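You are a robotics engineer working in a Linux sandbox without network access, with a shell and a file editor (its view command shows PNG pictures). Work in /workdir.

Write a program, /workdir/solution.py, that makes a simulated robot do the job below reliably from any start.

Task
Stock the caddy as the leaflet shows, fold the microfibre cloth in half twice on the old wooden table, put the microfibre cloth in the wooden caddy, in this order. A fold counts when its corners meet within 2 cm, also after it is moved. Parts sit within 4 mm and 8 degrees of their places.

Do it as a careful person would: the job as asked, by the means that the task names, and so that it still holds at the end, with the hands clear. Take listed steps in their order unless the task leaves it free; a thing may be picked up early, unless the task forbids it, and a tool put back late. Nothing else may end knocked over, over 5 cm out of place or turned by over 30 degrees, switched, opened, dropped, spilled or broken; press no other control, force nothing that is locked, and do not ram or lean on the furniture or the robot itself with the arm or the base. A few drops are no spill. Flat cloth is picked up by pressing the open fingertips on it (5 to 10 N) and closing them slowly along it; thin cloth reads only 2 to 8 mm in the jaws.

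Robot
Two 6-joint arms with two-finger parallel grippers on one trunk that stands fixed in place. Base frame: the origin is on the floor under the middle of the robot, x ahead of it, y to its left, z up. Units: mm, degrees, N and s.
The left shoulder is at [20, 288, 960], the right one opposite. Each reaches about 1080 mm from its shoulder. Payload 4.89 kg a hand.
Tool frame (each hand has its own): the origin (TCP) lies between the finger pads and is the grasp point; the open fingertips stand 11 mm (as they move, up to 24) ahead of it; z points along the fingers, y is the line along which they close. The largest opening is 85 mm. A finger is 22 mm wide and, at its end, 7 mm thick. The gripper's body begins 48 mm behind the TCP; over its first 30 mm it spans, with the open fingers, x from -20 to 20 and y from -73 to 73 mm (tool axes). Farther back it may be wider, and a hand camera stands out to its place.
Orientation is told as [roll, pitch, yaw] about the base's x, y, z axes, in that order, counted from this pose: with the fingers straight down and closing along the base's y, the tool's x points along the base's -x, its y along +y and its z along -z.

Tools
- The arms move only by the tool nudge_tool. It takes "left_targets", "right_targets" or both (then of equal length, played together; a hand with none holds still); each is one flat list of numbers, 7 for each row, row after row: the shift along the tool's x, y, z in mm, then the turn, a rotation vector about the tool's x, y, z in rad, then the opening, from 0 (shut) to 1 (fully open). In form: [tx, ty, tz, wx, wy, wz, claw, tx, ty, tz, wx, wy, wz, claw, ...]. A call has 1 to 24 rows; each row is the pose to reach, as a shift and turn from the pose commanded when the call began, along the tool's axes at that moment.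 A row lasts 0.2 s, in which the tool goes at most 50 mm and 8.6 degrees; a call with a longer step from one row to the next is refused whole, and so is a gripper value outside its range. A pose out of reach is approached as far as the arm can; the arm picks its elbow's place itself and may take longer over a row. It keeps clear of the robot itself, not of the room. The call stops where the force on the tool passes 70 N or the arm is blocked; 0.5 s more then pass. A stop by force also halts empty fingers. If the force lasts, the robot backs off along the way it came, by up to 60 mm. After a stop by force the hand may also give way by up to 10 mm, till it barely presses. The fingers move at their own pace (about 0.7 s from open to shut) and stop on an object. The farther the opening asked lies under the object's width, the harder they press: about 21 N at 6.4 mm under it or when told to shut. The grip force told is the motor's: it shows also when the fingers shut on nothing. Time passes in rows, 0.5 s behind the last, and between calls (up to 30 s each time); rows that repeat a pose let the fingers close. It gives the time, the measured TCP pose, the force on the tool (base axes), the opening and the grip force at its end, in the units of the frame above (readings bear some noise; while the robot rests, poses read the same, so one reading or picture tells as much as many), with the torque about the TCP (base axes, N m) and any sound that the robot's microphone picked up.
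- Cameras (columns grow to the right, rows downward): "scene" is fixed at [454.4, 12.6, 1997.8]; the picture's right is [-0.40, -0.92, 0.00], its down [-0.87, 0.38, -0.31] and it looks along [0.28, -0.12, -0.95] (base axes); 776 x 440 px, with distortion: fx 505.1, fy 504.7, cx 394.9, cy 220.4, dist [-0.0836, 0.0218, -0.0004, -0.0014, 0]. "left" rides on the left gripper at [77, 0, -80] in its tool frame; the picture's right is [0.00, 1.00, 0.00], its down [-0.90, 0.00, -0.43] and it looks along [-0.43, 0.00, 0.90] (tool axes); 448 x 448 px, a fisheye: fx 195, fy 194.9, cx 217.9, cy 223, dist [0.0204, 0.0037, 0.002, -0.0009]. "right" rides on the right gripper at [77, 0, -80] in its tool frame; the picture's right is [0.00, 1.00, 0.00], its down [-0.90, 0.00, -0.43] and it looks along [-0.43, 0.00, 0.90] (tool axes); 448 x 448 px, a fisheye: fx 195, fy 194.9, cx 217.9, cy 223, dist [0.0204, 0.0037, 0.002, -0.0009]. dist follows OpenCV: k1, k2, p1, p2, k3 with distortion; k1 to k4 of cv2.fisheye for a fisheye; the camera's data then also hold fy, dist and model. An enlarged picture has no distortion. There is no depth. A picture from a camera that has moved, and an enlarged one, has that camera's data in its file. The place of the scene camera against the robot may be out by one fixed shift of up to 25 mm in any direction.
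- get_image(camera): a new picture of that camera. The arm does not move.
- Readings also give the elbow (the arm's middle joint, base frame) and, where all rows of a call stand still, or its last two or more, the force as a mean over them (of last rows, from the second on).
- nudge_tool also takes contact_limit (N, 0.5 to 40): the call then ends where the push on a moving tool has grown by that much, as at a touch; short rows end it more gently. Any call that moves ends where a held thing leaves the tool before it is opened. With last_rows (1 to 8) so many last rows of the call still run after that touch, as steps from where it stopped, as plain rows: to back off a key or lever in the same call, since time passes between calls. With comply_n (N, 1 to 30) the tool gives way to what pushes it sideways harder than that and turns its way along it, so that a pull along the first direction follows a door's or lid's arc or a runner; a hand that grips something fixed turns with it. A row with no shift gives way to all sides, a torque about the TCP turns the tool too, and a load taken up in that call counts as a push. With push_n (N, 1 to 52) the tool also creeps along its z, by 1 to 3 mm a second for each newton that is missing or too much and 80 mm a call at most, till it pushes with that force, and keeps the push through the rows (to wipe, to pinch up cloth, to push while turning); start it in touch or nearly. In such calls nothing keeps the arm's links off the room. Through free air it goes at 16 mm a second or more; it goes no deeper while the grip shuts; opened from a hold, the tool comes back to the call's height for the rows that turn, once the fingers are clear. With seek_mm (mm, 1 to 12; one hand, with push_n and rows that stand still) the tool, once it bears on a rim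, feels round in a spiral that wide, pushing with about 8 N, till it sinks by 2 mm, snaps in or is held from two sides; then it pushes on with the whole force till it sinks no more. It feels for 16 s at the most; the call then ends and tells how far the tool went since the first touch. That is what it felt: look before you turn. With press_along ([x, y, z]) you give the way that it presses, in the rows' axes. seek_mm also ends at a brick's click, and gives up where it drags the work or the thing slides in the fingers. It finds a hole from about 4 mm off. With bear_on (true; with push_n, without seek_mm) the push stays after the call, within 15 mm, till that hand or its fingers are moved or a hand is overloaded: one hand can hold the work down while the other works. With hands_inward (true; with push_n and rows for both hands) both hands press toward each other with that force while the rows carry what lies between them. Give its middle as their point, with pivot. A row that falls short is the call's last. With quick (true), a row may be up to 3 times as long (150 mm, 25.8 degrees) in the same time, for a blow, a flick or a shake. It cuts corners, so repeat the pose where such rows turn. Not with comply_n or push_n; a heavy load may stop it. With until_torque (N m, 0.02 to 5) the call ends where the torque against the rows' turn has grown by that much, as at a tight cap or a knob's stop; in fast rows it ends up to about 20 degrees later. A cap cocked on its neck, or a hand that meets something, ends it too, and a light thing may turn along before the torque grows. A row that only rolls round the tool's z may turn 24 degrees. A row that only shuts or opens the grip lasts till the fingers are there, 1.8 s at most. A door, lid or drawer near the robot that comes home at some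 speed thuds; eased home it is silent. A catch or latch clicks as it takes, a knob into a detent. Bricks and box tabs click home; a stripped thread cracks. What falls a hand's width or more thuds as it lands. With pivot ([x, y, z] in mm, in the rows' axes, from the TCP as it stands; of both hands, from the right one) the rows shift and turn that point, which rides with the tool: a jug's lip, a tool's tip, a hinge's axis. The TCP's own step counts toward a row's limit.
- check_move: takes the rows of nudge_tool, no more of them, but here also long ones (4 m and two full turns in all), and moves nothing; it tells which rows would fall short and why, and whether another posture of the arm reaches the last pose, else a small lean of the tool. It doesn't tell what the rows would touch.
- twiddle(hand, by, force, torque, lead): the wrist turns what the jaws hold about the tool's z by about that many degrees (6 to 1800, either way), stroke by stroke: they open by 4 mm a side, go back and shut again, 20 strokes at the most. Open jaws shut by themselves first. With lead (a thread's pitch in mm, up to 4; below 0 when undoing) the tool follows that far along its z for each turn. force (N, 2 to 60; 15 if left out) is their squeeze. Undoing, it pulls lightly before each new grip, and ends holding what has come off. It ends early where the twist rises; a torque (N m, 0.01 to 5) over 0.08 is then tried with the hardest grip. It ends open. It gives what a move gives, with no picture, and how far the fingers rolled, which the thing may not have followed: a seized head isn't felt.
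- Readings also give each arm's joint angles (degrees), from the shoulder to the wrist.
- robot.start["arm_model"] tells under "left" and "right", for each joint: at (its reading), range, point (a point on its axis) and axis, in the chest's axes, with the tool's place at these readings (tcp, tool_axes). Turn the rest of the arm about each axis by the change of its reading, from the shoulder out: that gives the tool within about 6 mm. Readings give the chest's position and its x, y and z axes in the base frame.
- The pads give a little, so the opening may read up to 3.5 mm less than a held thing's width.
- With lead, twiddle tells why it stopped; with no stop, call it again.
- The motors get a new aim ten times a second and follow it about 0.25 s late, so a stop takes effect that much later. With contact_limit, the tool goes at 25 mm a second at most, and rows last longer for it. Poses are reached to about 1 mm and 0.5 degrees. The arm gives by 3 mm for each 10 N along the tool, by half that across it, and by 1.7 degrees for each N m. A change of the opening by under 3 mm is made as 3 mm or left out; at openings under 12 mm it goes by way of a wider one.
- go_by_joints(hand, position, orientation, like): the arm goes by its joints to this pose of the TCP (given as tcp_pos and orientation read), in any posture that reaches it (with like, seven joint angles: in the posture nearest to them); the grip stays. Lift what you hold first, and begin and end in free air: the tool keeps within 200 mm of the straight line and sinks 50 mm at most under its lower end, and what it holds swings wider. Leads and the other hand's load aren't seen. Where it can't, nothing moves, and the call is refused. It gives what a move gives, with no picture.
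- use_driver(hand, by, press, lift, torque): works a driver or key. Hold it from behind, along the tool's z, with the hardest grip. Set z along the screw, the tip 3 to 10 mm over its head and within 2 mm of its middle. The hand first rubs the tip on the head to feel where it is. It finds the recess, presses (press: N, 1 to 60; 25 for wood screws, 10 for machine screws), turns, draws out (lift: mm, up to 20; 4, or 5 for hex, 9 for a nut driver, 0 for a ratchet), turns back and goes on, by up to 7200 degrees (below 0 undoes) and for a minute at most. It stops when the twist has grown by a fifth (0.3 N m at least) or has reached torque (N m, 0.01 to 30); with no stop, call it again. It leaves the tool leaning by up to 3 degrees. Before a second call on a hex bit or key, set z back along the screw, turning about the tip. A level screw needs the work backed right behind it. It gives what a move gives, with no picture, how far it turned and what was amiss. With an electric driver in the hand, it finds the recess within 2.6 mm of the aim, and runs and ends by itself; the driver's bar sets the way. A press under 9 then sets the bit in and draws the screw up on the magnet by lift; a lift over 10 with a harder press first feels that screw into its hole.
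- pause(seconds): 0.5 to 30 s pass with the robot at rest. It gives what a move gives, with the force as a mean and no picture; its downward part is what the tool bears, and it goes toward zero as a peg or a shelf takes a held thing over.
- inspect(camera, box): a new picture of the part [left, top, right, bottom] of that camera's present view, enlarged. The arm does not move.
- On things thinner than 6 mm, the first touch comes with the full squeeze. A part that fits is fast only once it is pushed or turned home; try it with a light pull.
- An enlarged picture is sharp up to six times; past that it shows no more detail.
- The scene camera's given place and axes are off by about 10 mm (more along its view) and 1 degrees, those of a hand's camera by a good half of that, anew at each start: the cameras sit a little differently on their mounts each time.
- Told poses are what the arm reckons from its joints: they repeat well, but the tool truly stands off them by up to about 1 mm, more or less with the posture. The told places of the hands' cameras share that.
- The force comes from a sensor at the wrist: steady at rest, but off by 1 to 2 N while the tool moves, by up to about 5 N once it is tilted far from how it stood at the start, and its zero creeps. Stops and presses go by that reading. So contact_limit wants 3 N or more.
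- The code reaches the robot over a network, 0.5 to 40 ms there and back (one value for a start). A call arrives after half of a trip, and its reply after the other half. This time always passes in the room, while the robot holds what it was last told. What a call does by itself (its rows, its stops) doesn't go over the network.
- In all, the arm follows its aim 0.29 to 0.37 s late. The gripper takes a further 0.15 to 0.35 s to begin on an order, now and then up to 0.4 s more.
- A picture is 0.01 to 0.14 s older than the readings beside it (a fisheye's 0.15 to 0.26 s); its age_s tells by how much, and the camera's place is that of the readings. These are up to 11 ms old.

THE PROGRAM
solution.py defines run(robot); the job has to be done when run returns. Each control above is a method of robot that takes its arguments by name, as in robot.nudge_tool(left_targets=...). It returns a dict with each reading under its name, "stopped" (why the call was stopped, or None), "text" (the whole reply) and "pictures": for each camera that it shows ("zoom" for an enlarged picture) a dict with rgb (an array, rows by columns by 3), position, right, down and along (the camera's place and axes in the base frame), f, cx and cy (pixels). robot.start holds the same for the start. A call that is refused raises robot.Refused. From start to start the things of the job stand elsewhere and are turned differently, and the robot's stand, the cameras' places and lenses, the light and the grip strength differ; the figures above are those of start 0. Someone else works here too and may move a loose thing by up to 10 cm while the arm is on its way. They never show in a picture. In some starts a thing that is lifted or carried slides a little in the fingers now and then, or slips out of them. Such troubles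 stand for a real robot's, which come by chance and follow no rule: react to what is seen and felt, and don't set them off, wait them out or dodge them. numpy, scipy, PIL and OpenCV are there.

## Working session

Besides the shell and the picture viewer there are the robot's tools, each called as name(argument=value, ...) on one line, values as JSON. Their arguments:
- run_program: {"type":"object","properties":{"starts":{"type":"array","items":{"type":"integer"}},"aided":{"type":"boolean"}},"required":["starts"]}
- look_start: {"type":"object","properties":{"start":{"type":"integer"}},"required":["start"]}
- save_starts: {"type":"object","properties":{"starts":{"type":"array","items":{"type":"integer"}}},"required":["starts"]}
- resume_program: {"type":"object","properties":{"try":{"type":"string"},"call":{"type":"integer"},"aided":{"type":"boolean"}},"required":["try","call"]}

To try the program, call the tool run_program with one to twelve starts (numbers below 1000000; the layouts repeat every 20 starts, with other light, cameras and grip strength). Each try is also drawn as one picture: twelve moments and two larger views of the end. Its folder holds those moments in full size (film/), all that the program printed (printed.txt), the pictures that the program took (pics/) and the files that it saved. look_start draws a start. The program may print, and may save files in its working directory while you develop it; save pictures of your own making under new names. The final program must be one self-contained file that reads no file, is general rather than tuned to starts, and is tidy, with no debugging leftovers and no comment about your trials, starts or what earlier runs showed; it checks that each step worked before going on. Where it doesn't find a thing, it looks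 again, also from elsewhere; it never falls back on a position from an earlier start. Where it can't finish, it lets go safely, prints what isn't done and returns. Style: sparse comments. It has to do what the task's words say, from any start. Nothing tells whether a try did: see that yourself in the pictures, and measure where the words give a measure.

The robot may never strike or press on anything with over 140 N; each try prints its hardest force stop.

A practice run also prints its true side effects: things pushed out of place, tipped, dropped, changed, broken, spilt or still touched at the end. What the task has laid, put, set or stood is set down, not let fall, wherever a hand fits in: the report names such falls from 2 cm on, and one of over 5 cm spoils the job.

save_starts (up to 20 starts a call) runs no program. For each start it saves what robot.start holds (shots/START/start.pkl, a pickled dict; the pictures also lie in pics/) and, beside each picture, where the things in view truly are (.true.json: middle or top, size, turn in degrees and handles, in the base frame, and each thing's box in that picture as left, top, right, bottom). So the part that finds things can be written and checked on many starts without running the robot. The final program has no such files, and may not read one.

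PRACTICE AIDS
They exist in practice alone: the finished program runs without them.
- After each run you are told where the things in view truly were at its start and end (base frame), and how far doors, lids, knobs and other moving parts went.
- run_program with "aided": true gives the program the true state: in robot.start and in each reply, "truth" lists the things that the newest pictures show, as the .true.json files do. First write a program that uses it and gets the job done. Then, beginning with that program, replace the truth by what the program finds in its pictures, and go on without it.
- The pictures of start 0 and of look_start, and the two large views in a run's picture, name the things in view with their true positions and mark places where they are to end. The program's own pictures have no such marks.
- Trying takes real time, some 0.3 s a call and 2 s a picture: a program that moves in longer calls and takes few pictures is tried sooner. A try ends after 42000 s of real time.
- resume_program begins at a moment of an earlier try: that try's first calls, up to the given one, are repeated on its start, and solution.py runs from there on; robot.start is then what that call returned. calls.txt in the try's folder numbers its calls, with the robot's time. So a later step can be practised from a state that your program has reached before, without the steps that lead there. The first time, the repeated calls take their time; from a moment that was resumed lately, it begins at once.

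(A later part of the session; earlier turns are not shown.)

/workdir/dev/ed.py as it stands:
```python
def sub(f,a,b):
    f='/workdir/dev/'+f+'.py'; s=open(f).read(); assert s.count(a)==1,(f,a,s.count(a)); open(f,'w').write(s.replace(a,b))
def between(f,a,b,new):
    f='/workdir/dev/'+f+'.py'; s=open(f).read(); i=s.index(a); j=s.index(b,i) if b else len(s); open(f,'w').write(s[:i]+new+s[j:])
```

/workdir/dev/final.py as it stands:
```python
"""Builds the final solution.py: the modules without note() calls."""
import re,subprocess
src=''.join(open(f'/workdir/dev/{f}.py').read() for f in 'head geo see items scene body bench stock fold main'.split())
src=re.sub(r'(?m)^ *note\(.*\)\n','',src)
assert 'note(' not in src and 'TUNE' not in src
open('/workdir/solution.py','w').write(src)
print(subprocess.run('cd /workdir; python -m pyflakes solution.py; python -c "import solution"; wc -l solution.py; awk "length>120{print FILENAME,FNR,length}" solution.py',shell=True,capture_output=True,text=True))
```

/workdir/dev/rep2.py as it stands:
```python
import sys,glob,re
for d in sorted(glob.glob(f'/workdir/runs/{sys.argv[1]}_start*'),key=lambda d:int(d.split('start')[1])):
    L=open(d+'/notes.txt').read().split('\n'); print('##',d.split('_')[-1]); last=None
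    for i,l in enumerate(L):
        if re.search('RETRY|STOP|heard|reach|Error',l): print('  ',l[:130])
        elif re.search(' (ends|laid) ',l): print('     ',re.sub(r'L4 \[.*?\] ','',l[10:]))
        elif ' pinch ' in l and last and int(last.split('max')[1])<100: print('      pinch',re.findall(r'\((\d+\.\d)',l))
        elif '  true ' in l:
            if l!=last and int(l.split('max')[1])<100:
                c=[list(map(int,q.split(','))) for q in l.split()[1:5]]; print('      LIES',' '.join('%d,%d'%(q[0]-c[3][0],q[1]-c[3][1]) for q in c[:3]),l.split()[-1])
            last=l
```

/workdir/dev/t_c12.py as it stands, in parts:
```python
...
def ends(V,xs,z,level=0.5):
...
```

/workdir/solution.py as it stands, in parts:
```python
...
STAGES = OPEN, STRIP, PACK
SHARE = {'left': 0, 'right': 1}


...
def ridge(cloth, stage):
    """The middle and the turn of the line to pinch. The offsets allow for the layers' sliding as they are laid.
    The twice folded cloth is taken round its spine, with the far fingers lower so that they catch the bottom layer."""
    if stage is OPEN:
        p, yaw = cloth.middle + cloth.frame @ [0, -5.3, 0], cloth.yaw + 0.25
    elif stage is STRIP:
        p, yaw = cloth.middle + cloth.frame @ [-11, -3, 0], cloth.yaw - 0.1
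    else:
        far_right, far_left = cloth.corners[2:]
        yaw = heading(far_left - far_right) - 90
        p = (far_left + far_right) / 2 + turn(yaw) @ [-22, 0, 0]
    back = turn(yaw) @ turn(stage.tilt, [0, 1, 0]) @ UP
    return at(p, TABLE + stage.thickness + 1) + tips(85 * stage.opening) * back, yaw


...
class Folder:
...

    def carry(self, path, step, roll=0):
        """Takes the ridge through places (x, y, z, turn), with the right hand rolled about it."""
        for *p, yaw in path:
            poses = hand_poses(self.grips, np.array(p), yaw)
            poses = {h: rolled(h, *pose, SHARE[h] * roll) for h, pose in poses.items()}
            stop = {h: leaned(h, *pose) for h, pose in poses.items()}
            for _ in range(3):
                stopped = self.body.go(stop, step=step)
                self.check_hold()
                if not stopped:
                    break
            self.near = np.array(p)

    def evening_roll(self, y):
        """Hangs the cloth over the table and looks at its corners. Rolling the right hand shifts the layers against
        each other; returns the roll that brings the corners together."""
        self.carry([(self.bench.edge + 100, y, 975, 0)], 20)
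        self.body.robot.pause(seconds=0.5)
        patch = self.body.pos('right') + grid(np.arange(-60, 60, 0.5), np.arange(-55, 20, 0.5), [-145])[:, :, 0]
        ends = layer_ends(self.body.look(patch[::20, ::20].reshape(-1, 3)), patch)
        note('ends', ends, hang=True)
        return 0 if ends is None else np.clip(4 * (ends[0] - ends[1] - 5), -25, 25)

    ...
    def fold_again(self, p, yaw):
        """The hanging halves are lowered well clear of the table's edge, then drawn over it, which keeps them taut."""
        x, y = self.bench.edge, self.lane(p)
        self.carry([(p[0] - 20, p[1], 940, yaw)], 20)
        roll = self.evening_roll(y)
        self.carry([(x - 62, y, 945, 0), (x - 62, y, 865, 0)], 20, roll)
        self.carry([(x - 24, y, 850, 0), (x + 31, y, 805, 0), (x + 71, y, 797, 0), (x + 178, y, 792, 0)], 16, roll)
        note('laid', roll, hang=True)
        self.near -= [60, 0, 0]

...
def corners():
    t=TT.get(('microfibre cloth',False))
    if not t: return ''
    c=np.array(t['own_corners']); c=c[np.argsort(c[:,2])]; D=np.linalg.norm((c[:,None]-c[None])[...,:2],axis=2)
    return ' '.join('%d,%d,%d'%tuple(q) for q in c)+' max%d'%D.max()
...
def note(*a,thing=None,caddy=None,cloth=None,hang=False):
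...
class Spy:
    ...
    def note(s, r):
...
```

run_program(starts=[759,762,740], aided=true)

```text
start 759: the program ran to its end; ended at 252 s after 117 calls; force stops 0; side effects: none; picture: runs/083_start759/film.png
truly, at the start (base frame, mm): wooden caddy middle [762.0, -96.0, 765.0], turned -91.0 degrees; orange screw jar middle [629.0, -278.0, 780.0], turned -50.0 degrees; green grease tub middle [830.0, -306.0, 776.0], turned -79.0 degrees; blue cleaner can middle [987.0, -277.0, 806.0], turned 95.0 degrees; yellow oil bottle middle [896.0, -319.0, 801.0], turned -89.0 degrees; small black torch middle [913.0, -247.0, 809.0], turned -14.0 degrees; red round brush middle [756.0, -322.0, 803.0], turned -90.0 degrees; microfibre cloth middle [772.0, 272.0, 753.0], its own corners [[642.0, 469.0, 754.0], [579.0, 152.0, 753.0], [895.0, 83.0, 754.0], [958.0, 400.0, 753.0]], 100% lying open; old wooden table top [940.0, 250.0, 750.0], turned -90.0 degrees; wooden caddy top [707.0, -95.0, 756.0], turned -91.0 degrees
truly, at the end (base frame, mm): wooden caddy middle [762.0, -96.0, 765.0], turned -91.0 degrees; orange screw jar middle [629.0, -278.0, 780.0], turned -50.0 degrees; green grease tub middle [830.0, -306.0, 776.0], turned -79.0 degrees; blue cleaner can middle [987.0, -277.0, 806.0], turned 95.0 degrees; yellow oil bottle middle [896.0, -319.0, 801.0], turned -89.0 degrees; small black torch middle [913.0, -247.0, 809.0], turned -14.0 degrees; red round brush middle [756.0, -322.0, 803.0], turned -90.0 degrees; microfibre cloth middle [655.0, 178.0, 762.0], its own corners [[567.0, 102.0, 763.0], [577.0, 103.0, 771.0], [578.0, 104.0, 753.0], [572.0, 105.0, 758.0]], 27% lying open; old wooden table top [940.0, 250.0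, 750.0], turned -90.0 degrees; wooden caddy top [707.0, -95.0, 756.0], turned -91.0 degrees; vice jaw middle [540.0, 730.0, 820.0], slid to 0.0 (shut 0.0, open 80.0); vice screw bar middle [465.0, 730.0, 796.0], turned to 0.0 degrees (shut 0.0, open 200.0); leaflet middle [1104.0, 36.0, 883.0], turned -76.0 degrees
truly, parts that move: vice jaw slides from 0 (shut) to 80 (open) mm: 0 at the start, 0 to 0 on the way, 0 at the end; vice screw bar turns from 0 (shut) to 200 (open) degrees: 0 at the start, 0 to 0 on the way, 0 at the end
Stopped at the second fold: end of test. Not done: the second fold, putting the cloth in the caddy
578,104,753 572,105,758 567,102,763 577,103,771 max11

start 762: the program ran to its end; ended at 210 s after 106 calls; force stops 0; side effects: none; picture: runs/083_start762/film.png
truly, at the start (base frame, mm): wooden caddy middle [631.0, -246.0, 765.0], turned -91.0 degrees; orange screw jar middle [488.0, -463.0, 780.0], turned 3.0 degrees; green grease tub middle [612.0, -403.0, 776.0], turned -89.0 degrees; blue cleaner can middle [855.0, -442.0, 806.0], turned 109.0 degrees; yellow oil bottle middle [487.0, -387.0, 801.0], turned 18.0 degrees; small black torch middle [702.0, -410.0, 809.0], turned 39.0 degrees; red round brush middle [553.0, -384.0, 803.0], turned -89.0 degrees; microfibre cloth middle [661.0, 97.0, 753.0], its own corners [[479.0, 249.0, 754.0], [510.0, -73.0, 753.0], [832.0, -49.0, 754.0], [801.0, 273.0, 753.0]], 100% lying open; old wooden table top [840.0, 100.0, 750.0], turned -90.0 degrees; wooden caddy top [576.0, -245.0, 756.0], turned -91.0 degrees
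truly, at the end (base frame, mm): wooden caddy middle [631.0, -246.0, 765.0], turned -91.0 degrees; orange screw jar middle [488.0, -463.0, 780.0], turned 3.0 degrees; green grease tub middle [612.0, -403.0, 776.0], turned -89.0 degrees; blue cleaner can middle [855.0, -442.0, 806.0], turned 109.0 degrees; yellow oil bottle middle [487.0, -387.0, 801.0], turned 18.0 degrees; small black torch middle [702.0, -410.0, 809.0], turned 39.0 degrees; red round brush middle [553.0, -384.0, 803.0], turned -89.0 degrees; microfibre cloth middle [553.0, 179.0, 762.0], its own corners [[467.0, 106.0, 762.0], [476.0, 100.0, 771.0], [480.0, 96.0, 753.0], [470.0, 108.0, 757.0]], 27% lying open; old wooden table top [840.0, 100.0, 750.0], turned -90.0 degrees; wooden caddy top [576.0, -245.0, 756.0], turned -91.0 degrees; vice jaw middle [440.0, 580.0, 820.0], slid to 0.0 (shut 0.0, open 80.0); vice screw bar middle [365.0, 580.0, 796.0], turned to 0.0 degrees (shut 0.0, open 200.0); leaflet middle [1005.0, -156.0, 883.0], turned -101.0 degrees
truly, parts that move: vice jaw slides from 0 (shut) to 80 (open) mm: 0 at the start, 0 to 0 on the way, 0 at the end; vice screw bar turns from 0 (shut) to 200 (open) degrees: 0 at the start, 0 to 0 on the way, 0 at the end
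Stopped at the second fold: end of test. Not done: the second fold, putting the cloth in the caddy
480,96,753 470,108,757 467,106,762 476,100,771 max16

start 740: the program ran to its end; ended at 207 s after 106 calls; force stops 0; side effects: none; picture: runs/083_start740/film.png
truly, at the start (base frame, mm): wooden caddy middle [730.0, -178.0, 765.0], turned -90.0 degrees; orange screw jar middle [574.0, -337.0, 780.0], turned 13.0 degrees; green grease tub middle [591.0, -418.0, 776.0], turned -176.0 degrees; blue cleaner can middle [662.0, -322.0, 806.0], turned -71.0 degrees; yellow oil bottle middle [955.0, -360.0, 801.0], turned -166.0 degrees; small black torch middle [817.0, -436.0, 809.0], turned 41.0 degrees; red round brush middle [727.0, -393.0, 803.0], turned -77.0 degrees; microfibre cloth middle [700.0, 125.0, 753.0], its own corners [[553.0, 310.0, 754.0], [519.0, -11.0, 753.0], [839.0, -53.0, 754.0], [874.0, 269.0, 753.0]], 100% lying open; old wooden table top [890.0, 150.0, 750.0], turned -90.0 degrees; wooden caddy top [676.0, -178.0, 756.0], turned -90.0 degrees
truly, at the end (base frame, mm): wooden caddy middle [730.0, -178.0, 765.0], turned -90.0 degrees; orange screw jar middle [574.0, -337.0, 780.0], turned 13.0 degrees; green grease tub middle [591.0, -418.0, 776.0], turned -176.0 degrees; blue cleaner can middle [662.0, -322.0, 806.0], turned -71.0 degrees; yellow oil bottle middle [955.0, -360.0, 801.0], turned -166.0 degrees; small black torch middle [817.0, -436.0, 809.0], turned 41.0 degrees; red round brush middle [727.0, -393.0, 803.0], turned -77.0 degrees; microfibre cloth middle [604.0, 179.0, 762.0], its own corners [[516.0, 100.0, 762.0], [527.0, 103.0, 770.0], [527.0, 107.0, 753.0], [521.0, 104.0, 758.0]],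 26% lying open; old wooden table top [890.0, 150.0, 750.0], turned -90.0 degrees; wooden caddy top [676.0, -178.0, 756.0], turned -90.0 degrees; vice jaw middle [490.0, 630.0, 820.0], slid to 0.0 (shut 0.0, open 80.0); vice screw bar middle [415.0, 630.0, 796.0], turned to 0.0 degrees (shut 0.0, open 200.0)
truly, parts that move: vice jaw slides from 0 (shut) to 80 (open) mm: 0 at the start, 0 to 0 on the way, 0 at the end; vice screw bar turns from 0 (shut) to 200 (open) degrees: 0 at the start, 0 to 0 on the way, 0 at the end
Stopped at the second fold: end of test. Not done: the second fold, putting the cloth in the caddy
527,107,753 521,104,758 516,100,762 527,103,770 max13
```

```bash
cd /workdir && python dev/rep2.py 083; grep -h survey runs/083_start*/notes.txt
```

```text
## start740
    38    95 reach 9.39 323.06
      ends [41.5 39.5] | 39,2,-18 32,-5,-15 9,-4,-17
      laid 0 0 | -1,4,-17 -4,-1,-12 -10,-5,-7
      laid 20 0 | -1,8,-17 -6,4,-12 -10,-5,-8
      laid -20 0 | -2,1,-18 -5,-3,-13 -10,-6,-8
      laid 0 20 | -5,9,-17 -8,3,-12 -12,-3,-8
      laid 0 -20 | 2,0,-17 -3,-3,-12 -10,-5,-8
      ends [40.5 39. ] | 34,3,-18 23,-4,-17 14,-3,-20
      laid 0 0 | 0,4,-17 -5,0,-12 -11,-4,-8
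## start759
    25    77 RETRY the cloth lay out of reach
    49   138 reach 9.75 319.80
      ends [38.  37.5] | 39,4,-18 33,0,-15 8,-1,-15
      laid 0 0 | 0,4,-18 -4,3,-13 -10,-1,-8
      laid 20 0 | 0,8,-17 -5,8,-12 -9,-1,-8
      laid -20 0 | 1,-2,-18 -2,-4,-13 -9,-2,-9
      laid 0 20 | -4,7,-18 -7,5,-13 -11,0,-8
      laid 0 -20 | 5,-3,-17 -3,-1,-13 -9,-2,-8
      ends [37.  34.5] | 40,1,-16 33,-2,-17 7,0,-18
      laid 0 0 | 1,1,-18 -5,1,-13 -10,-2,-8
## start762
    38   105 reach 10.00 317.55
      ends [42.  34.5] | 27,-4,-16 21,-2,-13 7,2,-13
      laid 0 0 | 2,-4,-18 -4,4,-13 -7,3,-8
      laid 20 0 | 3,-1,-18 -4,8,-13 -6,3,-8
      laid -20 0 | 2,-5,-18 -3,3,-13 -8,4,-8
      laid 0 20 | -2,1,-18 -7,10,-13 -9,5,-8
      laid 0 -20 | 7,-6,-18 -3,5,-14 -8,5,-9
      ends [36.5 32. ] | 34,-1,-16 27,5,-17 12,8,-18
      laid 0 0 | 4,-3,-17 -5,9,-13 -9,7,-8
 14    27 survey [-0.4 -1.2 -2.5 -3.1  0.8 -0.8] [ 730.8 -178.3   -0.5  779.9] 0.87 0.60 0.78
 14    26 survey [-0.4 -2.  -2.1 -2.9 -1.3 -4.3] [762.1 -95.7  -1.4 778.4] 0.81 0.67 0.80
 14    27 survey [ 1.4  3.6 -0.2  2.1 -0.4 -1.9] [ 630.4 -244.7   -0.9  778.7] 0.86 0.68 0.79
```

```bash
cd /workdir && cat > /tmp/e.py <<'E'
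exec(open('/workdir/dev/ed.py').read())
sub('fold',"SHARE = {'left': 0, 'right': 1}\n","# Degrees that each hand rolls for a millimetre of skew between the hanging layers.\nEVENING = {'left': 3.2, 'right': 1.3}\n")
sub('fold',"SHARE[h] * roll","EVENING[h] * skew")
sub('fold','''    def carry(self, path, step, roll=0):
        """Takes the ridge through places (x, y, z, turn), with the right hand rolled about it."""''','''    def carry(self, path, step, skew=0):
        """Takes the ridge through places (x, y, z, turn). The hands roll about it to undo a skew of the layers."""''')
sub('fold','''    def evening_roll(self, y):
        """Hangs the cloth over the table and looks at its corners. Rolling the right hand shifts the layers against
        each other; returns the roll that brings the corners together."""
        self.carry([(self.bench.edge + 100, y, 975, 0)], 20)
''','''    def skew(self):
        """How far the corners of the hanging cloth would miss each other sideways."""
''')
sub('fold',"np.clip(4 * (ends[0] - ends[1] - 5), -25, 25)","np.clip(ends[0] - ends[1] - 5.5, -7, 7)")
sub('fold','''        self.carry([(p[0] - 20, p[1], 940, yaw)], 20)
        roll = self.evening_roll(y)
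''','''        self.carry([(p[0] - 20, p[1], 940, yaw), (x + 100, y, 975, 0)], 20)
        skew = self.skew()
''')
sub('fold',"865, 0)], 20, roll)","865, 0)], 20, skew)")
sub('fold',"16, roll)\n        note('laid', roll,","16, skew)\n        note('laid', skew,")
sub('fold',"[0, -5.3, 0]","[0, -5.2, 0]")
E
python /tmp/e.py; python dev/final.py; python dev/lint.py; awk 'length>120' solution.py; cp solution.py bak/solution_084.py; diff bak/solution_081.py solution.py | grep '^[<>]' | grep '^>'
```

```text
CompletedProcess(args='cd /workdir; python -m pyflakes solution.py; python -c "import solution"; wc -l solution.py; awk "length>120{print FILENAME,FNR,length}" solution.py', returncode=0, stdout='1708 solution.py\n', stderr='
python3.13: No module named pyflakes\n')
unused def run
> def blueness(view, patch):
>     red, _, blue = cv2.split(cv2.GaussianBlur(view.flat(view.tone, patch), (0, 0), 1))
>     return (blue - red) / (blue + red + 1)
> 
> 
> def cloth_reach(view, line, along):
>     """How far the cloth reaches from a line of points on it, between 135 and 190 mm."""
>     tint = blueness(view, line + np.arange(135, 190, 0.5)[:, None, None] * along)
>     cloth, table = np.median(tint[:15]), np.median(tint[-15:])
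>     return 135 + np.median(ramp((tint - table) / max(cloth - table, 0.01), 0.25, 0.75).sum(0)) / 2
> 
> 
>     tint = blueness(view, patch)
>         """A picture from the right hand, enlarged round the points where the lens allows. The camera's place is
>         reckoned from the hand's, so that seeing and moving share one frame."""
>         view = self.view_from(self.pos('right'), self.rot('right'), self.width('right'))
>         pic = None
>                 pic = self.robot.inspect(camera='right', box=box)['pictures']['zoom']
>         pic = pic or self.robot.get_image(camera='right')['pictures']['right']
>         return View(dict(pic, position=view.pic['position']), self.fix, view.hand)
> # Degrees that each hand rolls for a millimetre of skew between the hanging layers.
> EVENING = {'left': 3.2, 'right': 1.3}
> def rolled(hand, p, R, angle):
>     """A hand's pose, turned about the ridge in its fingertips as far as it stays in reach."""
>         if reachable(hand, p + tips(0) * (S @ UP - UP), S @ R):
>         p, yaw = cloth.middle + cloth.frame @ [0, -5.2, 0], cloth.yaw + 0.25
> def centred(view, p, yaw):
>     """The middle of the ridge across the strip, set right by a close picture of the strip's two ends."""
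>     frame = turn(yaw)
>     line = at(p, TABLE + STRIP.thickness) + np.outer(np.arange(-64, -30, 2), frame[:, 1])
>     far, near = (cloth_reach(view, line, s * frame[:, 0]) for s in (1, -1))
>     return p + np.clip(0.7 * (far - near - 19), -7, 7) * frame[:, 0] if abs(far + near - STRIP.size[0]) < 13 else p
> 
> 
>     def in_place(self, view, cloth, stage):
>         """Tells whether a picture shows the cloth's outline where it was."""
>         things = [self.body.left_hand(), self.bench.caddy, *self.bench.things()]
>         view = body.look()
>         if not self.in_place(view, cloth, stage):
>         if stage is STRIP:
>             p = centred(view, p, yaw)
>             body.go(*(hand_poses(stage.grips, p + dz * UP, yaw) for dz in (6, 6, 0)), hold=1, contact_limit=15)
>     def carry(self, path, step, skew=0):
>         """Takes the ridge through places (x, y, z, turn). The hands roll about it to undo a skew of the layers."""
>             poses = {h: rolled(h, *pose, EVENING[h] * skew) for h, pose in poses.items()}
>     def skew(self):
>         """How far the corners of the hanging cloth would miss each other sideways."""
>         return 0 if ends is None else np.clip(ends[0] - ends[1] - 5.5, -7, 7)
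>         self.carry([(p[0] - 20, p[1], 940, yaw), (x + 100, y, 975, 0)], 20)
>         skew = self.skew()
>         self.carry([(x - 62, y, 945, 0), (x - 62, y, 865, 0)], 20, skew)
>         self.carry([(x - 24, y, 850, 0), (x + 31, y, 805, 0), (x + 71, y, 797, 0), (x + 178, y, 792, 0)], 16, skew)
>         self.carry([(p[0] - 60, p[1], 945, yaw), (self.bench.edge + 100, self.lane(p), 975, 0)], 20)
>                 self.carry([(*caddy.point(s, 0, z), caddy.pose[2] + 1.5) for s, z in leg], step)
>                     self.carry([(*at(self.near, 975), caddy.pose[2])], 20)
```

run_program(starts=[764,765,766,767,768,769,770,771,779,780,782,783])

```text
start 764: the program ran to its end; ended at 486 s after 206 calls; force stops 0; side effects: none; picture: runs/084_start764/film.png
truly, at the start (base frame, mm): wooden caddy middle [690.0, -135.0, 765.0], turned -87.0 degrees; orange screw jar middle [495.0, -327.0, 780.0], turned 145.0 degrees; green grease tub middle [587.0, -296.0, 776.0], turned -70.0 degrees; blue cleaner can middle [974.0, -211.0, 806.0], turned -67.0 degrees; yellow oil bottle middle [783.0, -374.0, 801.0], turned -39.0 degrees; small black torch middle [867.0, -293.0, 809.0], turned 1.0 degrees; red round brush middle [705.0, -288.0, 803.0], turned -92.0 degrees; microfibre cloth middle [668.0, 205.0, 753.0], its own corners [[465.0, 327.0, 754.0], [546.0, 14.0, 753.0], [860.0, 87.0, 754.0], [779.0, 401.0, 753.0]], 100% lying open; old wooden table top [840.0, 200.0, 750.0], turned -90.0 degrees; wooden caddy top [636.0, -138.0, 756.0], turned -87.0 degrees
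truly, at the end (base frame, mm): wooden caddy middle [690.0, -135.0, 765.0], turned -87.0 degrees; orange screw jar middle [813.0, -186.0, 786.0], turned 144.0 degrees; green grease tub middle [810.0, -71.0, 782.0], turned -70.0 degrees; blue cleaner can middle [767.0, -131.0, 812.0], turned -60.0 degrees; yellow oil bottle middle [762.0, -208.0, 807.0], turned -76.0 degrees; small black torch middle [828.0, -127.0, 815.0], turned 1.0 degrees; red round brush middle [755.0, -56.0, 809.0], turned -167.0 degrees; microfibre cloth middle [636.0, -133.0, 768.0], its own corners [[555.0, -217.0, 768.0], [567.0, -219.0, 777.0], [563.0, -214.0, 759.0], [561.0, -214.0, 764.0]], 27% lying open; old wooden table top [840.0, 200.0, 750.0], turned -90.0 degrees; wooden caddy top [636.0, -138.0, 756.0], turned -87.0 degrees; vice jaw middle [440.0, 680.0, 820.0], slid to 0.0 (shut 0.0, open 80.0); vice screw bar middle [365.0, 680.0, 796.0], turned to 0.0 degrees (shut 0.0, open 200.0); tumbler middle [750.0, 550.0, 796.0], turned -90.0 degrees
truly, parts that move: vice jaw slides from 0 (shut) to 80 (open) mm: 0 at the start, 0 to 0 on the way, 0 at the end; vice screw bar turns from 0 (shut) to 200 (open) degrees: 0 at the start, 0 to 0 on the way, 0 at the end
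Done: the caddy is stocked, and the cloth lies in it, folded twice.

start 765: the program ran to its end; ended at 478 s after 208 calls; force stops 0; side effects: none; picture: runs/084_start765/film.png
truly, at the start (base frame, mm): wooden caddy middle [678.0, -143.0, 765.0], turned -90.0 degrees; orange screw jar middle [522.0, -328.0, 780.0], turned 2.0 degrees; green grease tub middle [644.0, -310.0, 776.0], turned -93.0 degrees; blue cleaner can middle [912.0, -334.0, 806.0], turned 153.0 degrees; yellow oil bottle middle [834.0, -379.0, 801.0], turned -28.0 degrees; small black torch middle [756.0, -325.0, 809.0], turned -168.0 degrees; red round brush middle [729.0, -376.0, 803.0], turned -82.0 degrees; microfibre cloth middle [680.0, 223.0, 753.0], its own corners [[509.0, 386.0, 754.0], [518.0, 63.0, 753.0], [841.0, 66.0, 754.0], [832.0, 389.0, 753.0]], 100% lying open; old wooden table top [840.0, 200.0, 750.0], turned -90.0 degrees; wooden caddy top [624.0, -143.0, 756.0], turned -90.0 degrees
truly, at the end (base frame, mm): wooden caddy middle [678.0, -143.0, 765.0], turned -90.0 degrees; orange screw jar middle [799.0, -201.0, 786.0], turned 2.0 degrees; green grease tub middle [801.0, -84.0, 782.0], turned -93.0 degrees; blue cleaner can middle [753.0, -143.0, 812.0], turned 145.0 degrees; yellow oil bottle middle [748.0, -218.0, 807.0], turned 2.0 degrees; small black torch middle [816.0, -142.0, 815.0], turned -168.0 degrees; red round brush middle [747.0, -68.0, 809.0], turned -157.0 degrees; microfibre cloth middle [624.0, -141.0, 768.0], its own corners [[541.0, -224.0, 768.0], [553.0, -225.0, 777.0], [552.0, -219.0, 759.0], [550.0, -220.0, 764.0]], 26% lying open; old wooden table top [840.0, 200.0, 750.0], turned -90.0 degrees; wooden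 caddy top [624.0, -143.0, 756.0], turned -90.0 degrees; vice jaw middle [440.0, 680.0, 820.0], slid to 0.0 (shut 0.0, open 80.0); vice screw bar middle [365.0, 680.0, 796.0], turned to 0.0 degrees (shut 0.0, open 200.0); tumbler middle [750.0, 550.0, 796.0], turned -90.0 degrees
truly, parts that move: vice jaw slides from 0 (shut) to 80 (open) mm: 0 at the start, 0 to 0 on the way, 0 at the end; vice screw bar turns from 0 (shut) to 200 (open) degrees: 0 at the start, 0 to 0 on the way, 0 at the end
Done: the caddy is stocked, and the cloth lies in it, folded twice.

start 766: the program ran to its end; ended at 474 s after 214 calls; force stops 0; side effects: none; picture: runs/084_start766/film.png
truly, at the start (base frame, mm): wooden caddy middle [722.0, -184.0, 765.0], turned -87.0 degrees; orange screw jar middle [534.0, -348.0, 780.0], turned 60.0 degrees; green grease tub middle [743.0, -342.0, 776.0], turned -72.0 degrees; blue cleaner can middle [561.0, -428.0, 806.0], turned -101.0 degrees; yellow oil bottle middle [938.0, -328.0, 801.0], turned 58.0 degrees; small black torch middle [796.0, -415.0, 809.0], turned -5.0 degrees; red round brush middle [677.0, -394.0, 803.0], turned -95.0 degrees; microfibre cloth middle [721.0, 116.0, 753.0], its own corners [[570.0, 298.0, 754.0], [543.0, -24.0, 753.0], [863.0, -59.0, 754.0], [892.0, 264.0, 753.0]], 100% lying open; old wooden table top [890.0, 150.0, 750.0], turned -90.0 degrees; wooden caddy top [668.0, -186.0, 756.0], turned -87.0 degrees
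truly, at the end (base frame, mm): wooden caddy middle [722.0, -184.0, 765.0], turned -87.0 degrees; orange screw jar middle [846.0, -236.0, 786.0], turned 59.0 degrees; green grease tub middle [841.0, -120.0, 782.0], turned -72.0 degrees; blue cleaner can middle [799.0, -180.0, 812.0], turned -101.0 degrees; yellow oil bottle middle [794.0, -257.0, 807.0], turned 102.0 degrees; small black torch middle [859.0, -177.0, 815.0], turned -5.0 degrees; red round brush middle [788.0, -105.0, 809.0], turned -170.0 degrees; microfibre cloth middle [672.0, -181.0, 768.0], its own corners [[585.0, -264.0, 768.0], [598.0, -262.0, 777.0], [597.0, -256.0, 759.0], [593.0, -258.0, 764.0]], 27% lying open; old wooden table top [890.0, 150.0, 750.0], turned -90.0 degrees; wooden caddy top [668.0, -186.0, 756.0], turned -87.0 degrees; vice jaw middle [490.0, 630.0, 820.0], slid to 0.0 (shut 0.0, open 80.0); vice screw bar middle [415.0, 630.0, 796.0], turned to 0.0 degrees (shut 0.0, open 200.0); leaflet middle [1054.0, -37.0, 883.0], turned -92.0 degrees
truly, parts that move: vice jaw slides from 0 (shut) to 80 (open) mm: 0 at the start, 0 to 0 on the way, 0 at the end; vice screw bar turns from 0 (shut) to 200 (open) degrees: 0 at the start, 0 to 0 on the way, 0 at the end
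Done: the caddy is stocked, and the cloth lies in it, folded twice.

start 767: the program ran to its end; ended at 490 s after 208 calls; force stops 0; side effects: none; picture: runs/084_start767/film.png
truly, at the start (base frame, mm): wooden caddy middle [748.0, -131.0, 765.0], turned -89.0 degrees; orange screw jar middle [688.0, -296.0, 780.0], turned 10.0 degrees; green grease tub middle [828.0, -351.0, 776.0], turned 2.0 degrees; blue cleaner can middle [762.0, -304.0, 806.0], turned -98.0 degrees; yellow oil bottle middle [910.0, -368.0, 801.0], turned -10.0 degrees; small black torch middle [855.0, -276.0, 809.0], turned -133.0 degrees; red round brush middle [769.0, -367.0, 803.0], turned -93.0 degrees; microfibre cloth middle [753.0, 187.0, 753.0], its own corners [[569.0, 336.0, 754.0], [604.0, 15.0, 753.0], [926.0, 43.0, 754.0], [891.0, 365.0, 753.0]], 100% lying open; old wooden table top [940.0, 200.0, 750.0], turned -90.0 degrees; wooden caddy top [694.0, -132.0, 756.0], turned -89.0 degrees
truly, at the end (base frame, mm): wooden caddy middle [748.0, -131.0, 765.0], turned -89.0 degrees; orange screw jar middle [870.0, -187.0, 786.0], turned 25.0 degrees; green grease tub middle [868.0, -70.0, 782.0], turned 25.0 degrees; blue cleaner can middle [825.0, -129.0, 812.0], turned -76.0 degrees; yellow oil bottle middle [818.0, -206.0, 807.0], turned -18.0 degrees; small black torch middle [885.0, -127.0, 815.0], turned -118.0 degrees; red round brush middle [815.0, -54.0, 809.0], turned -161.0 degrees; microfibre cloth middle [699.0, -131.0, 768.0], its own corners [[611.0, -211.0, 766.0], [623.0, -208.0, 776.0], [626.0, -208.0, 759.0], [623.0, -213.0, 764.0]], 26% lying open; old wooden table top [940.0, 200.0, 750.0], turned -90.0 degrees; wooden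 caddy top [694.0, -132.0, 756.0], turned -89.0 degrees; vice jaw middle [540.0, 680.0, 820.0], slid to 0.0 (shut 0.0, open 80.0); vice screw bar middle [465.0, 680.0, 796.0], turned to 0.0 degrees (shut 0.0, open 200.0); leaflet middle [1087.0, -85.0, 883.0], turned -97.0 degrees
truly, parts that move: vice jaw slides from 0 (shut) to 80 (open) mm: 0 at the start, 0 to 0 on the way, 0 at the end; vice screw bar turns from 0 (shut) to 200 (open) degrees: 0 at the start, 0 to 0 on the way, 0 at the end
Done: the caddy is stocked, and the cloth lies in it, folded twice.

start 768: the program ran to its end; ended at 473 s after 204 calls; force stops 0; side effects: none; picture: runs/084_start768/film.png
truly, at the start (base frame, mm): wooden caddy middle [687.0, -43.0, 765.0], turned -90.0 degrees; orange screw jar middle [584.0, -208.0, 780.0], turned 5.0 degrees; green grease tub middle [775.0, -261.0, 776.0], turned -66.0 degrees; blue cleaner can middle [899.0, -132.0, 806.0], turned -12.0 degrees; yellow oil bottle middle [995.0, -226.0, 801.0], turned -85.0 degrees; small black torch middle [900.0, -206.0, 809.0], turned -12.0 degrees; red round brush middle [700.0, -234.0, 803.0], turned -113.0 degrees; microfibre cloth middle [721.0, 296.0, 753.0], its own corners [[572.0, 480.0, 754.0], [540.0, 158.0, 753.0], [860.0, 119.0, 754.0], [893.0, 441.0, 753.0]], 100% lying open; old wooden table top [890.0, 300.0, 750.0], turned -90.0 degrees; wooden caddy top [633.0, -42.0, 756.0], turned -90.0 degrees; tumbler middle [800.0, 650.0, 796.0], turned -90.0 degrees
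truly, at the end (base frame, mm): wooden caddy middle [688.0, -43.0, 765.0], turned -90.0 degrees; orange screw jar middle [807.0, -101.0, 786.0], turned 1.0 degrees; green grease tub middle [811.0, 15.0, 782.0], turned -66.0 degrees; blue cleaner can middle [764.0, -43.0, 812.0], turned -12.0 degrees; yellow oil bottle middle [757.0, -119.0, 807.0], turned -123.0 degrees; small black torch middle [826.0, -42.0, 815.0], turned -11.0 degrees; red round brush middle [757.0, 32.0, 809.0], turned -173.0 degrees; microfibre cloth middle [640.0, -42.0, 768.0], its own corners [[553.0, -123.0, 767.0], [567.0, -118.0, 776.0], [568.0, -119.0, 759.0], [563.0, -127.0, 764.0]], 27% lying open; old wooden table top [890.0, 300.0, 750.0], turned -90.0 degrees; wooden caddy top [633.0, -42.0, 756.0], turned -90.0 degrees; vice jaw middle [490.0, 780.0, 820.0], slid to 0.0 (shut 0.0, open 80.0); vice screw bar middle [415.0, 780.0, 796.0], turned to 0.0 degrees (shut 0.0, open 200.0)
truly, parts that move: vice jaw slides from 0 (shut) to 80 (open) mm: 0 at the start, 0 to 0 on the way, 0 at the end; vice screw bar turns from 0 (shut) to 200 (open) degrees: 0 at the start, 0 to 0 on the way, 0 at the end
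Done: the caddy is stocked, and the cloth lies in it, folded twice.

start 769: the program ran to its end; ended at 490 s after 210 calls; force stops 0; side effects: none; picture: runs/084_start769/film.png
truly, at the start (base frame, mm): wooden caddy middle [632.0, -158.0, 765.0], turned -90.0 degrees; orange screw jar middle [568.0, -312.0, 780.0], turned -98.0 degrees; green grease tub middle [712.0, -386.0, 776.0], turned 70.0 degrees; blue cleaner can middle [868.0, -179.0, 806.0], turned 130.0 degrees; yellow oil bottle middle [847.0, -265.0, 801.0], turned -93.0 degrees; small black torch middle [488.0, -312.0, 809.0], turned 94.0 degrees; red round brush middle [657.0, -316.0, 803.0], turned -118.0 degrees; microfibre cloth middle [659.0, 183.0, 753.0], its own corners [[518.0, 373.0, 754.0], [473.0, 52.0, 753.0], [792.0, 1.0, 754.0], [837.0, 321.0, 753.0]], 100% lying open; old wooden table top [840.0, 200.0, 750.0], turned -90.0 degrees; wooden caddy top [578.0, -157.0, 756.0], turned -90.0 degrees
truly, at the end (base frame, mm): wooden caddy middle [632.0, -158.0, 765.0], turned -90.0 degrees; orange screw jar middle [752.0, -216.0, 786.0], turned -99.0 degrees; green grease tub middle [755.0, -100.0, 782.0], turned 70.0 degrees; blue cleaner can middle [709.0, -158.0, 812.0], turned 131.0 degrees; yellow oil bottle middle [701.0, -234.0, 807.0], turned -131.0 degrees; small black torch middle [770.0, -158.0, 815.0], turned 94.0 degrees; red round brush middle [701.0, -82.0, 809.0], turned 167.0 degrees; microfibre cloth middle [580.0, -153.0, 768.0], its own corners [[490.0, -230.0, 767.0], [503.0, -232.0, 777.0], [504.0, -227.0, 759.0], [501.0, -230.0, 764.0]], 26% lying open; old wooden table top [840.0, 200.0, 750.0], turned -90.0 degrees; wooden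 caddy top [578.0, -157.0, 756.0], turned -90.0 degrees; vice jaw middle [440.0, 680.0, 820.0], slid to 0.0 (shut 0.0, open 80.0); vice screw bar middle [365.0, 680.0, 796.0], turned to 0.0 degrees (shut 0.0, open 200.0); tumbler middle [750.0, 550.0, 796.0], turned -90.0 degrees
truly, parts that move: vice jaw slides from 0 (shut) to 80 (open) mm: 0 at the start, 0 to 0 on the way, 0 at the end; vice screw bar turns from 0 (shut) to 200 (open) degrees: 0 at the start, 0 to 0 on the way, 0 at the end
Done: the caddy is stocked, and the cloth lies in it, folded twice.

start 770: the program ran to its end; ended at 474 s after 207 calls; force stops 0; side effects: none; picture: runs/084_start770/film.png
truly, at the start (base frame, mm): wooden caddy middle [647.0, -142.0, 765.0], turned -94.0 degrees; orange screw jar middle [500.0, -357.0, 780.0], turned 4.0 degrees; green grease tub middle [593.0, -309.0, 776.0], turned -87.0 degrees; blue cleaner can middle [942.0, -284.0, 806.0], turned -117.0 degrees; yellow oil bottle middle [750.0, -327.0, 801.0], turned -107.0 degrees; small black torch middle [821.0, -343.0, 809.0], turned 50.0 degrees; red round brush middle [695.0, -335.0, 803.0], turned -109.0 degrees; microfibre cloth middle [701.0, 159.0, 753.0], its own corners [[510.0, 300.0, 754.0], [561.0, -20.0, 753.0], [880.0, 24.0, 754.0], [831.0, 343.0, 753.0]], 100% lying open; old wooden table top [840.0, 200.0, 750.0], turned -90.0 degrees; wooden caddy top [593.0, -138.0, 756.0], turned -94.0 degrees
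truly, at the end (base frame, mm): wooden caddy middle [647.0, -142.0, 765.0], turned -94.0 degrees; orange screw jar middle [763.0, -207.0, 786.0], turned 4.0 degrees; green grease tub middle [773.0, -92.0, 782.0], turned -87.0 degrees; blue cleaner can middle [723.0, -147.0, 812.0], turned -102.0 degrees; yellow oil bottle middle [711.0, -222.0, 807.0], turned -107.0 degrees; small black torch middle [785.0, -149.0, 815.0], turned 50.0 degrees; red round brush middle [721.0, -70.0, 809.0], turned 176.0 degrees; microfibre cloth middle [597.0, -128.0, 768.0], its own corners [[505.0, -202.0, 768.0], [518.0, -201.0, 777.0], [517.0, -199.0, 759.0], [513.0, -202.0, 764.0]], 27% lying open; old wooden table top [840.0, 200.0, 750.0], turned -90.0 degrees; wooden caddy top [593.0, -138.0, 756.0], turned -94.0 degrees; vice jaw middle [440.0, 680.0, 820.0], slid to 0.0 (shut 0.0, open 80.0); vice screw bar middle [365.0, 680.0, 796.0], turned to 0.0 degrees (shut 0.0, open 200.0); tumbler middle [750.0, 550.0, 796.0], turned -90.0 degrees
truly, parts that move: vice jaw slides from 0 (shut) to 80 (open) mm: 0 at the start, 0 to 0 on the way, 0 at the end; vice screw bar turns from 0 (shut) to 200 (open) degrees: 0 at the start, 0 to 0 on the way, 0 at the end
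Done: the caddy is stocked, and the cloth lies in it, folded twice.

start 771: the program ran to its end; ended at 456 s after 206 calls; force stops 0; side effects: none; picture: runs/084_start771/film.png
truly, at the start (base frame, mm): wooden caddy middle [634.0, -137.0, 765.0], turned -91.0 degrees; orange screw jar middle [497.0, -357.0, 780.0], turned -84.0 degrees; green grease tub middle [939.0, -339.0, 776.0], turned 121.0 degrees; blue cleaner can middle [583.0, -302.0, 806.0], turned 85.0 degrees; yellow oil bottle middle [909.0, -257.0, 801.0], turned 168.0 degrees; small black torch middle [702.0, -299.0, 809.0], turned 6.0 degrees; red round brush middle [758.0, -348.0, 803.0], turned -66.0 degrees; microfibre cloth middle [666.0, 176.0, 753.0], its own corners [[497.0, 342.0, 754.0], [502.0, 18.0, 753.0], [825.0, 17.0, 754.0], [820.0, 340.0, 753.0]], 100% lying open; old wooden table top [840.0, 200.0, 750.0], turned -90.0 degrees; wooden caddy top [580.0, -135.0, 756.0], turned -91.0 degrees
truly, at the end (base frame, mm): wooden caddy middle [634.0, -137.0, 765.0], turned -91.0 degrees; orange screw jar middle [752.0, -198.0, 786.0], turned -88.0 degrees; green grease tub middle [757.0, -82.0, 782.0], turned 130.0 degrees; blue cleaner can middle [711.0, -138.0, 812.0], turned 85.0 degrees; yellow oil bottle middle [701.0, -215.0, 807.0], turned -138.0 degrees; small black torch middle [772.0, -140.0, 815.0], turned 3.0 degrees; red round brush middle [705.0, -62.0, 809.0], turned -149.0 degrees; microfibre cloth middle [582.0, -133.0, 768.0], its own corners [[492.0, -211.0, 766.0], [507.0, -212.0, 777.0], [506.0, -208.0, 759.0], [503.0, -209.0, 764.0]], 26% lying open; old wooden table top [840.0, 200.0, 750.0], turned -90.0 degrees; wooden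 caddy top [580.0, -135.0, 756.0], turned -91.0 degrees; vice jaw middle [440.0, 680.0, 820.0], slid to 0.0 (shut 0.0, open 80.0); vice screw bar middle [365.0, 680.0, 796.0], turned to 0.0 degrees (shut 0.0, open 200.0); tumbler middle [750.0, 550.0, 796.0], turned -90.0 degrees
truly, parts that move: vice jaw slides from 0 (shut) to 80 (open) mm: 0 at the start, 0 to 0 on the way, 0 at the end; vice screw bar turns from 0 (shut) to 200 (open) degrees: 0 at the start, 0 to 0 on the way, 0 at the end
Done: the caddy is stocked, and the cloth lies in it, folded twice.

start 779: the program ran to its end; ended at 503 s after 212 calls; force stops 0; side effects: none; picture: runs/084_start779/film.png
truly, at the start (base frame, mm): wooden caddy middle [762.0, -96.0, 765.0], turned -91.0 degrees; orange screw jar middle [629.0, -278.0, 780.0], turned -50.0 degrees; green grease tub middle [830.0, -306.0, 776.0], turned -79.0 degrees; blue cleaner can middle [987.0, -277.0, 806.0], turned 95.0 degrees; yellow oil bottle middle [896.0, -319.0, 801.0], turned -89.0 degrees; small black torch middle [913.0, -247.0, 809.0], turned -14.0 degrees; red round brush middle [756.0, -322.0, 803.0], turned -90.0 degrees; microfibre cloth middle [772.0, 272.0, 753.0], its own corners [[642.0, 469.0, 754.0], [579.0, 152.0, 753.0], [895.0, 83.0, 754.0], [958.0, 400.0, 753.0]], 100% lying open; old wooden table top [940.0, 250.0, 750.0], turned -90.0 degrees; wooden caddy top [707.0, -95.0, 756.0], turned -91.0 degrees
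truly, at the end (base frame, mm): wooden caddy middle [762.0, -96.0, 765.0], turned -91.0 degrees; orange screw jar middle [881.0, -157.0, 786.0], turned -65.0 degrees; green grease tub middle [886.0, -42.0, 782.0], turned -79.0 degrees; blue cleaner can middle [838.0, -98.0, 812.0], turned 96.0 degrees; yellow oil bottle middle [828.0, -175.0, 807.0], turned -172.0 degrees; small black torch middle [900.0, -99.0, 815.0], turned -29.0 degrees; red round brush middle [832.0, -21.0, 809.0], turned -157.0 degrees; microfibre cloth middle [710.0, -90.0, 768.0], its own corners [[620.0, -164.0, 768.0], [631.0, -164.0, 777.0], [627.0, -158.0, 759.0], [628.0, -163.0, 764.0]], 26% lying open; old wooden table top [940.0, 250.0, 750.0], turned -90.0 degrees; wooden caddy top [707.0, -95.0, 756.0], turned -91.0 degrees; vice jaw middle [540.0, 730.0, 820.0], slid to 0.0 (shut 0.0, open 80.0); vice screw bar middle [465.0, 730.0, 796.0], turned to 0.0 degrees (shut 0.0, open 200.0); leaflet middle [1104.0, 36.0, 883.0], turned -76.0 degrees
truly, parts that move: vice jaw slides from 0 (shut) to 80 (open) mm: 0 at the start, 0 to 0 on the way, 0 at the end; vice screw bar turns from 0 (shut) to 200 (open) degrees: 0 at the start, 0 to 0 on the way, 0 at the end
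Done: the caddy is stocked, and the cloth lies in it, folded twice.

start 780: the program ran to its end; ended at 536 s after 234 calls; force stops 0; side effects: none; picture: runs/084_start780/film.png
truly, at the start (base frame, mm): wooden caddy middle [730.0, -178.0, 765.0], turned -90.0 degrees; orange screw jar middle [574.0, -337.0, 780.0], turned 13.0 degrees; green grease tub middle [591.0, -418.0, 776.0], turned -176.0 degrees; blue cleaner can middle [662.0, -322.0, 806.0], turned -71.0 degrees; yellow oil bottle middle [955.0, -360.0, 801.0], turned -166.0 degrees; small black torch middle [817.0, -436.0, 809.0], turned 41.0 degrees; red round brush middle [727.0, -393.0, 803.0], turned -77.0 degrees; microfibre cloth middle [700.0, 125.0, 753.0], its own corners [[553.0, 310.0, 754.0], [519.0, -11.0, 753.0], [839.0, -53.0, 754.0], [874.0, 269.0, 753.0]], 100% lying open; old wooden table top [890.0, 150.0, 750.0], turned -90.0 degrees; wooden caddy top [676.0, -178.0, 756.0], turned -90.0 degrees
truly, at the end (base frame, mm): wooden caddy middle [730.0, -178.0, 765.0], turned -90.0 degrees; orange screw jar middle [850.0, -237.0, 786.0], turned 12.0 degrees; green grease tub middle [853.0, -121.0, 782.0], turned -176.0 degrees; blue cleaner can middle [806.0, -178.0, 812.0], turned -70.0 degrees; yellow oil bottle middle [799.0, -255.0, 807.0], turned -68.0 degrees; small black torch middle [867.0, -178.0, 815.0], turned 41.0 degrees; red round brush middle [800.0, -103.0, 809.0], turned -151.0 degrees; microfibre cloth middle [679.0, -171.0, 768.0], its own corners [[592.0, -247.0, 768.0], [602.0, -249.0, 777.0], [605.0, -251.0, 759.0], [597.0, -244.0, 763.0]], 27% lying open; old wooden table top [890.0, 150.0, 750.0], turned -90.0 degrees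; wooden caddy top [676.0, -178.0, 756.0], turned -90.0 degrees; vice jaw middle [490.0, 630.0, 820.0], slid to 0.0 (shut 0.0, open 80.0); vice screw bar middle [415.0, 630.0, 796.0], turned to 0.0 degrees (shut 0.0, open 200.0)
truly, parts that move: vice jaw slides from 0 (shut) to 80 (open) mm: 0 at the start, 0 to 0 on the way, 0 at the end; vice screw bar turns from 0 (shut) to 200 (open) degrees: 0 at the start, 0 to 0 on the way, 0 at the end
Done: the caddy is stocked, and the cloth lies in it, folded twice.

start 782: the program ran to its end; ended at 485 s after 208 calls; force stops 0; side effects: none; picture: runs/084_start782/film.png
truly, at the start (base frame, mm): wooden caddy middle [631.0, -246.0, 765.0], turned -91.0 degrees; orange screw jar middle [488.0, -463.0, 780.0], turned 3.0 degrees; green grease tub middle [612.0, -403.0, 776.0], turned -89.0 degrees; blue cleaner can middle [855.0, -442.0, 806.0], turned 109.0 degrees; yellow oil bottle middle [487.0, -387.0, 801.0], turned 18.0 degrees; small black torch middle [702.0, -410.0, 809.0], turned 39.0 degrees; red round brush middle [553.0, -384.0, 803.0], turned -89.0 degrees; microfibre cloth middle [661.0, 97.0, 753.0], its own corners [[479.0, 249.0, 754.0], [510.0, -73.0, 753.0], [832.0, -49.0, 754.0], [801.0, 273.0, 753.0]], 100% lying open; old wooden table top [840.0, 100.0, 750.0], turned -90.0 degrees; wooden caddy top [576.0, -245.0, 756.0], turned -91.0 degrees
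truly, at the end (base frame, mm): wooden caddy middle [630.0, -246.0, 765.0], turned -91.0 degrees; orange screw jar middle [749.0, -305.0, 786.0], turned -4.0 degrees; green grease tub middle [752.0, -191.0, 782.0], turned -83.0 degrees; blue cleaner can middle [707.0, -247.0, 812.0], turned 109.0 degrees; yellow oil bottle middle [697.0, -324.0, 807.0], turned -87.0 degrees; small black torch middle [767.0, -248.0, 815.0], turned 39.0 degrees; red round brush middle [700.0, -173.0, 809.0], turned -180.0 degrees; microfibre cloth middle [582.0, -239.0, 768.0], its own corners [[489.0, -314.0, 767.0], [504.0, -314.0, 777.0], [502.0, -307.0, 759.0], [498.0, -311.0, 764.0]], 27% lying open; old wooden table top [840.0, 100.0, 750.0], turned -90.0 degrees; wooden caddy top [575.0, -246.0, 756.0], turned -91.0 degrees; vice jaw middle [440.0, 580.0, 820.0], slid to 0.0 (shut 0.0, open 80.0); leaflet middle [1005.0, -156.0, 883.0], turned -101.0 degrees
truly, parts that move: vice jaw slides from 0 (shut) to 80 (open) mm: 0 at the start, 0 to 0 on the way, 0 at the end; vice screw bar turns from 0 (shut) to 200 (open) degrees: 0 at the start, 0 to 0 on the way, 0 at the end
Done: the caddy is stocked, and the cloth lies in it, folded twice.

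start 783: the program ran to its end; ended at 481 s after 213 calls; force stops 0; side effects: none; picture: runs/084_start783/film.png
truly, at the start (base frame, mm): wooden caddy middle [668.0, -184.0, 765.0], turned -92.0 degrees; orange screw jar middle [842.0, -378.0, 780.0], turned -126.0 degrees; green grease tub middle [531.0, -407.0, 776.0], turned -71.0 degrees; blue cleaner can middle [654.0, -363.0, 806.0], turned -85.0 degrees; yellow oil bottle middle [725.0, -339.0, 801.0], turned 103.0 degrees; small black torch middle [462.0, -405.0, 809.0], turned -10.0 degrees; red round brush middle [686.0, -415.0, 803.0], turned -128.0 degrees; microfibre cloth middle [697.0, 112.0, 753.0], its own corners [[503.0, 248.0, 754.0], [561.0, -70.0, 753.0], [879.0, -19.0, 754.0], [822.0, 299.0, 753.0]], 100% lying open; old wooden table top [840.0, 150.0, 750.0], turned -90.0 degrees; wooden caddy top [614.0, -181.0, 756.0], turned -92.0 degrees; leaflet middle [1000.0, 0.0, 883.0], turned -100.0 degrees
truly, at the end (base frame, mm): wooden caddy middle [668.0, -184.0, 765.0], turned -92.0 degrees; orange screw jar middle [786.0, -246.0, 786.0], turned -126.0 degrees; green grease tub middle [792.0, -131.0, 782.0], turned -71.0 degrees; blue cleaner can middle [743.0, -187.0, 812.0], turned -85.0 degrees; yellow oil bottle middle [733.0, -263.0, 807.0], turned 21.0 degrees; small black torch middle [805.0, -188.0, 815.0], turned -11.0 degrees; red round brush middle [739.0, -111.0, 809.0], turned 149.0 degrees; microfibre cloth middle [619.0, -174.0, 768.0], its own corners [[525.0, -248.0, 767.0], [538.0, -248.0, 776.0], [539.0, -241.0, 759.0], [534.0, -245.0, 764.0]], 26% lying open; old wooden table top [840.0, 150.0, 750.0], turned -90.0 degrees; wooden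 caddy top [614.0, -181.0, 756.0], turned -92.0 degrees; vice jaw middle [440.0, 630.0, 820.0], slid to 0.0 (shut 0.0, open 80.0); vice screw bar middle [365.0, 630.0, 796.0], turned to 0.0 degrees (shut 0.0, open 200.0); leaflet middle [1000.0, 0.0, 883.0], turned -100.0 degrees; tumbler middle [750.0, 500.0, 796.0], turned -90.0 degrees
truly, parts that move: vice jaw slides from 0 (shut) to 80 (open) mm: 0 at the start, 0 to 0 on the way, 0 at the end; vice screw bar turns from 0 (shut) to 200 (open) degrees: 0 at the start, 0 to 0 on the way, 0 at the end
Done: the caddy is stocked, and the cloth lies in it, folded twice.
```

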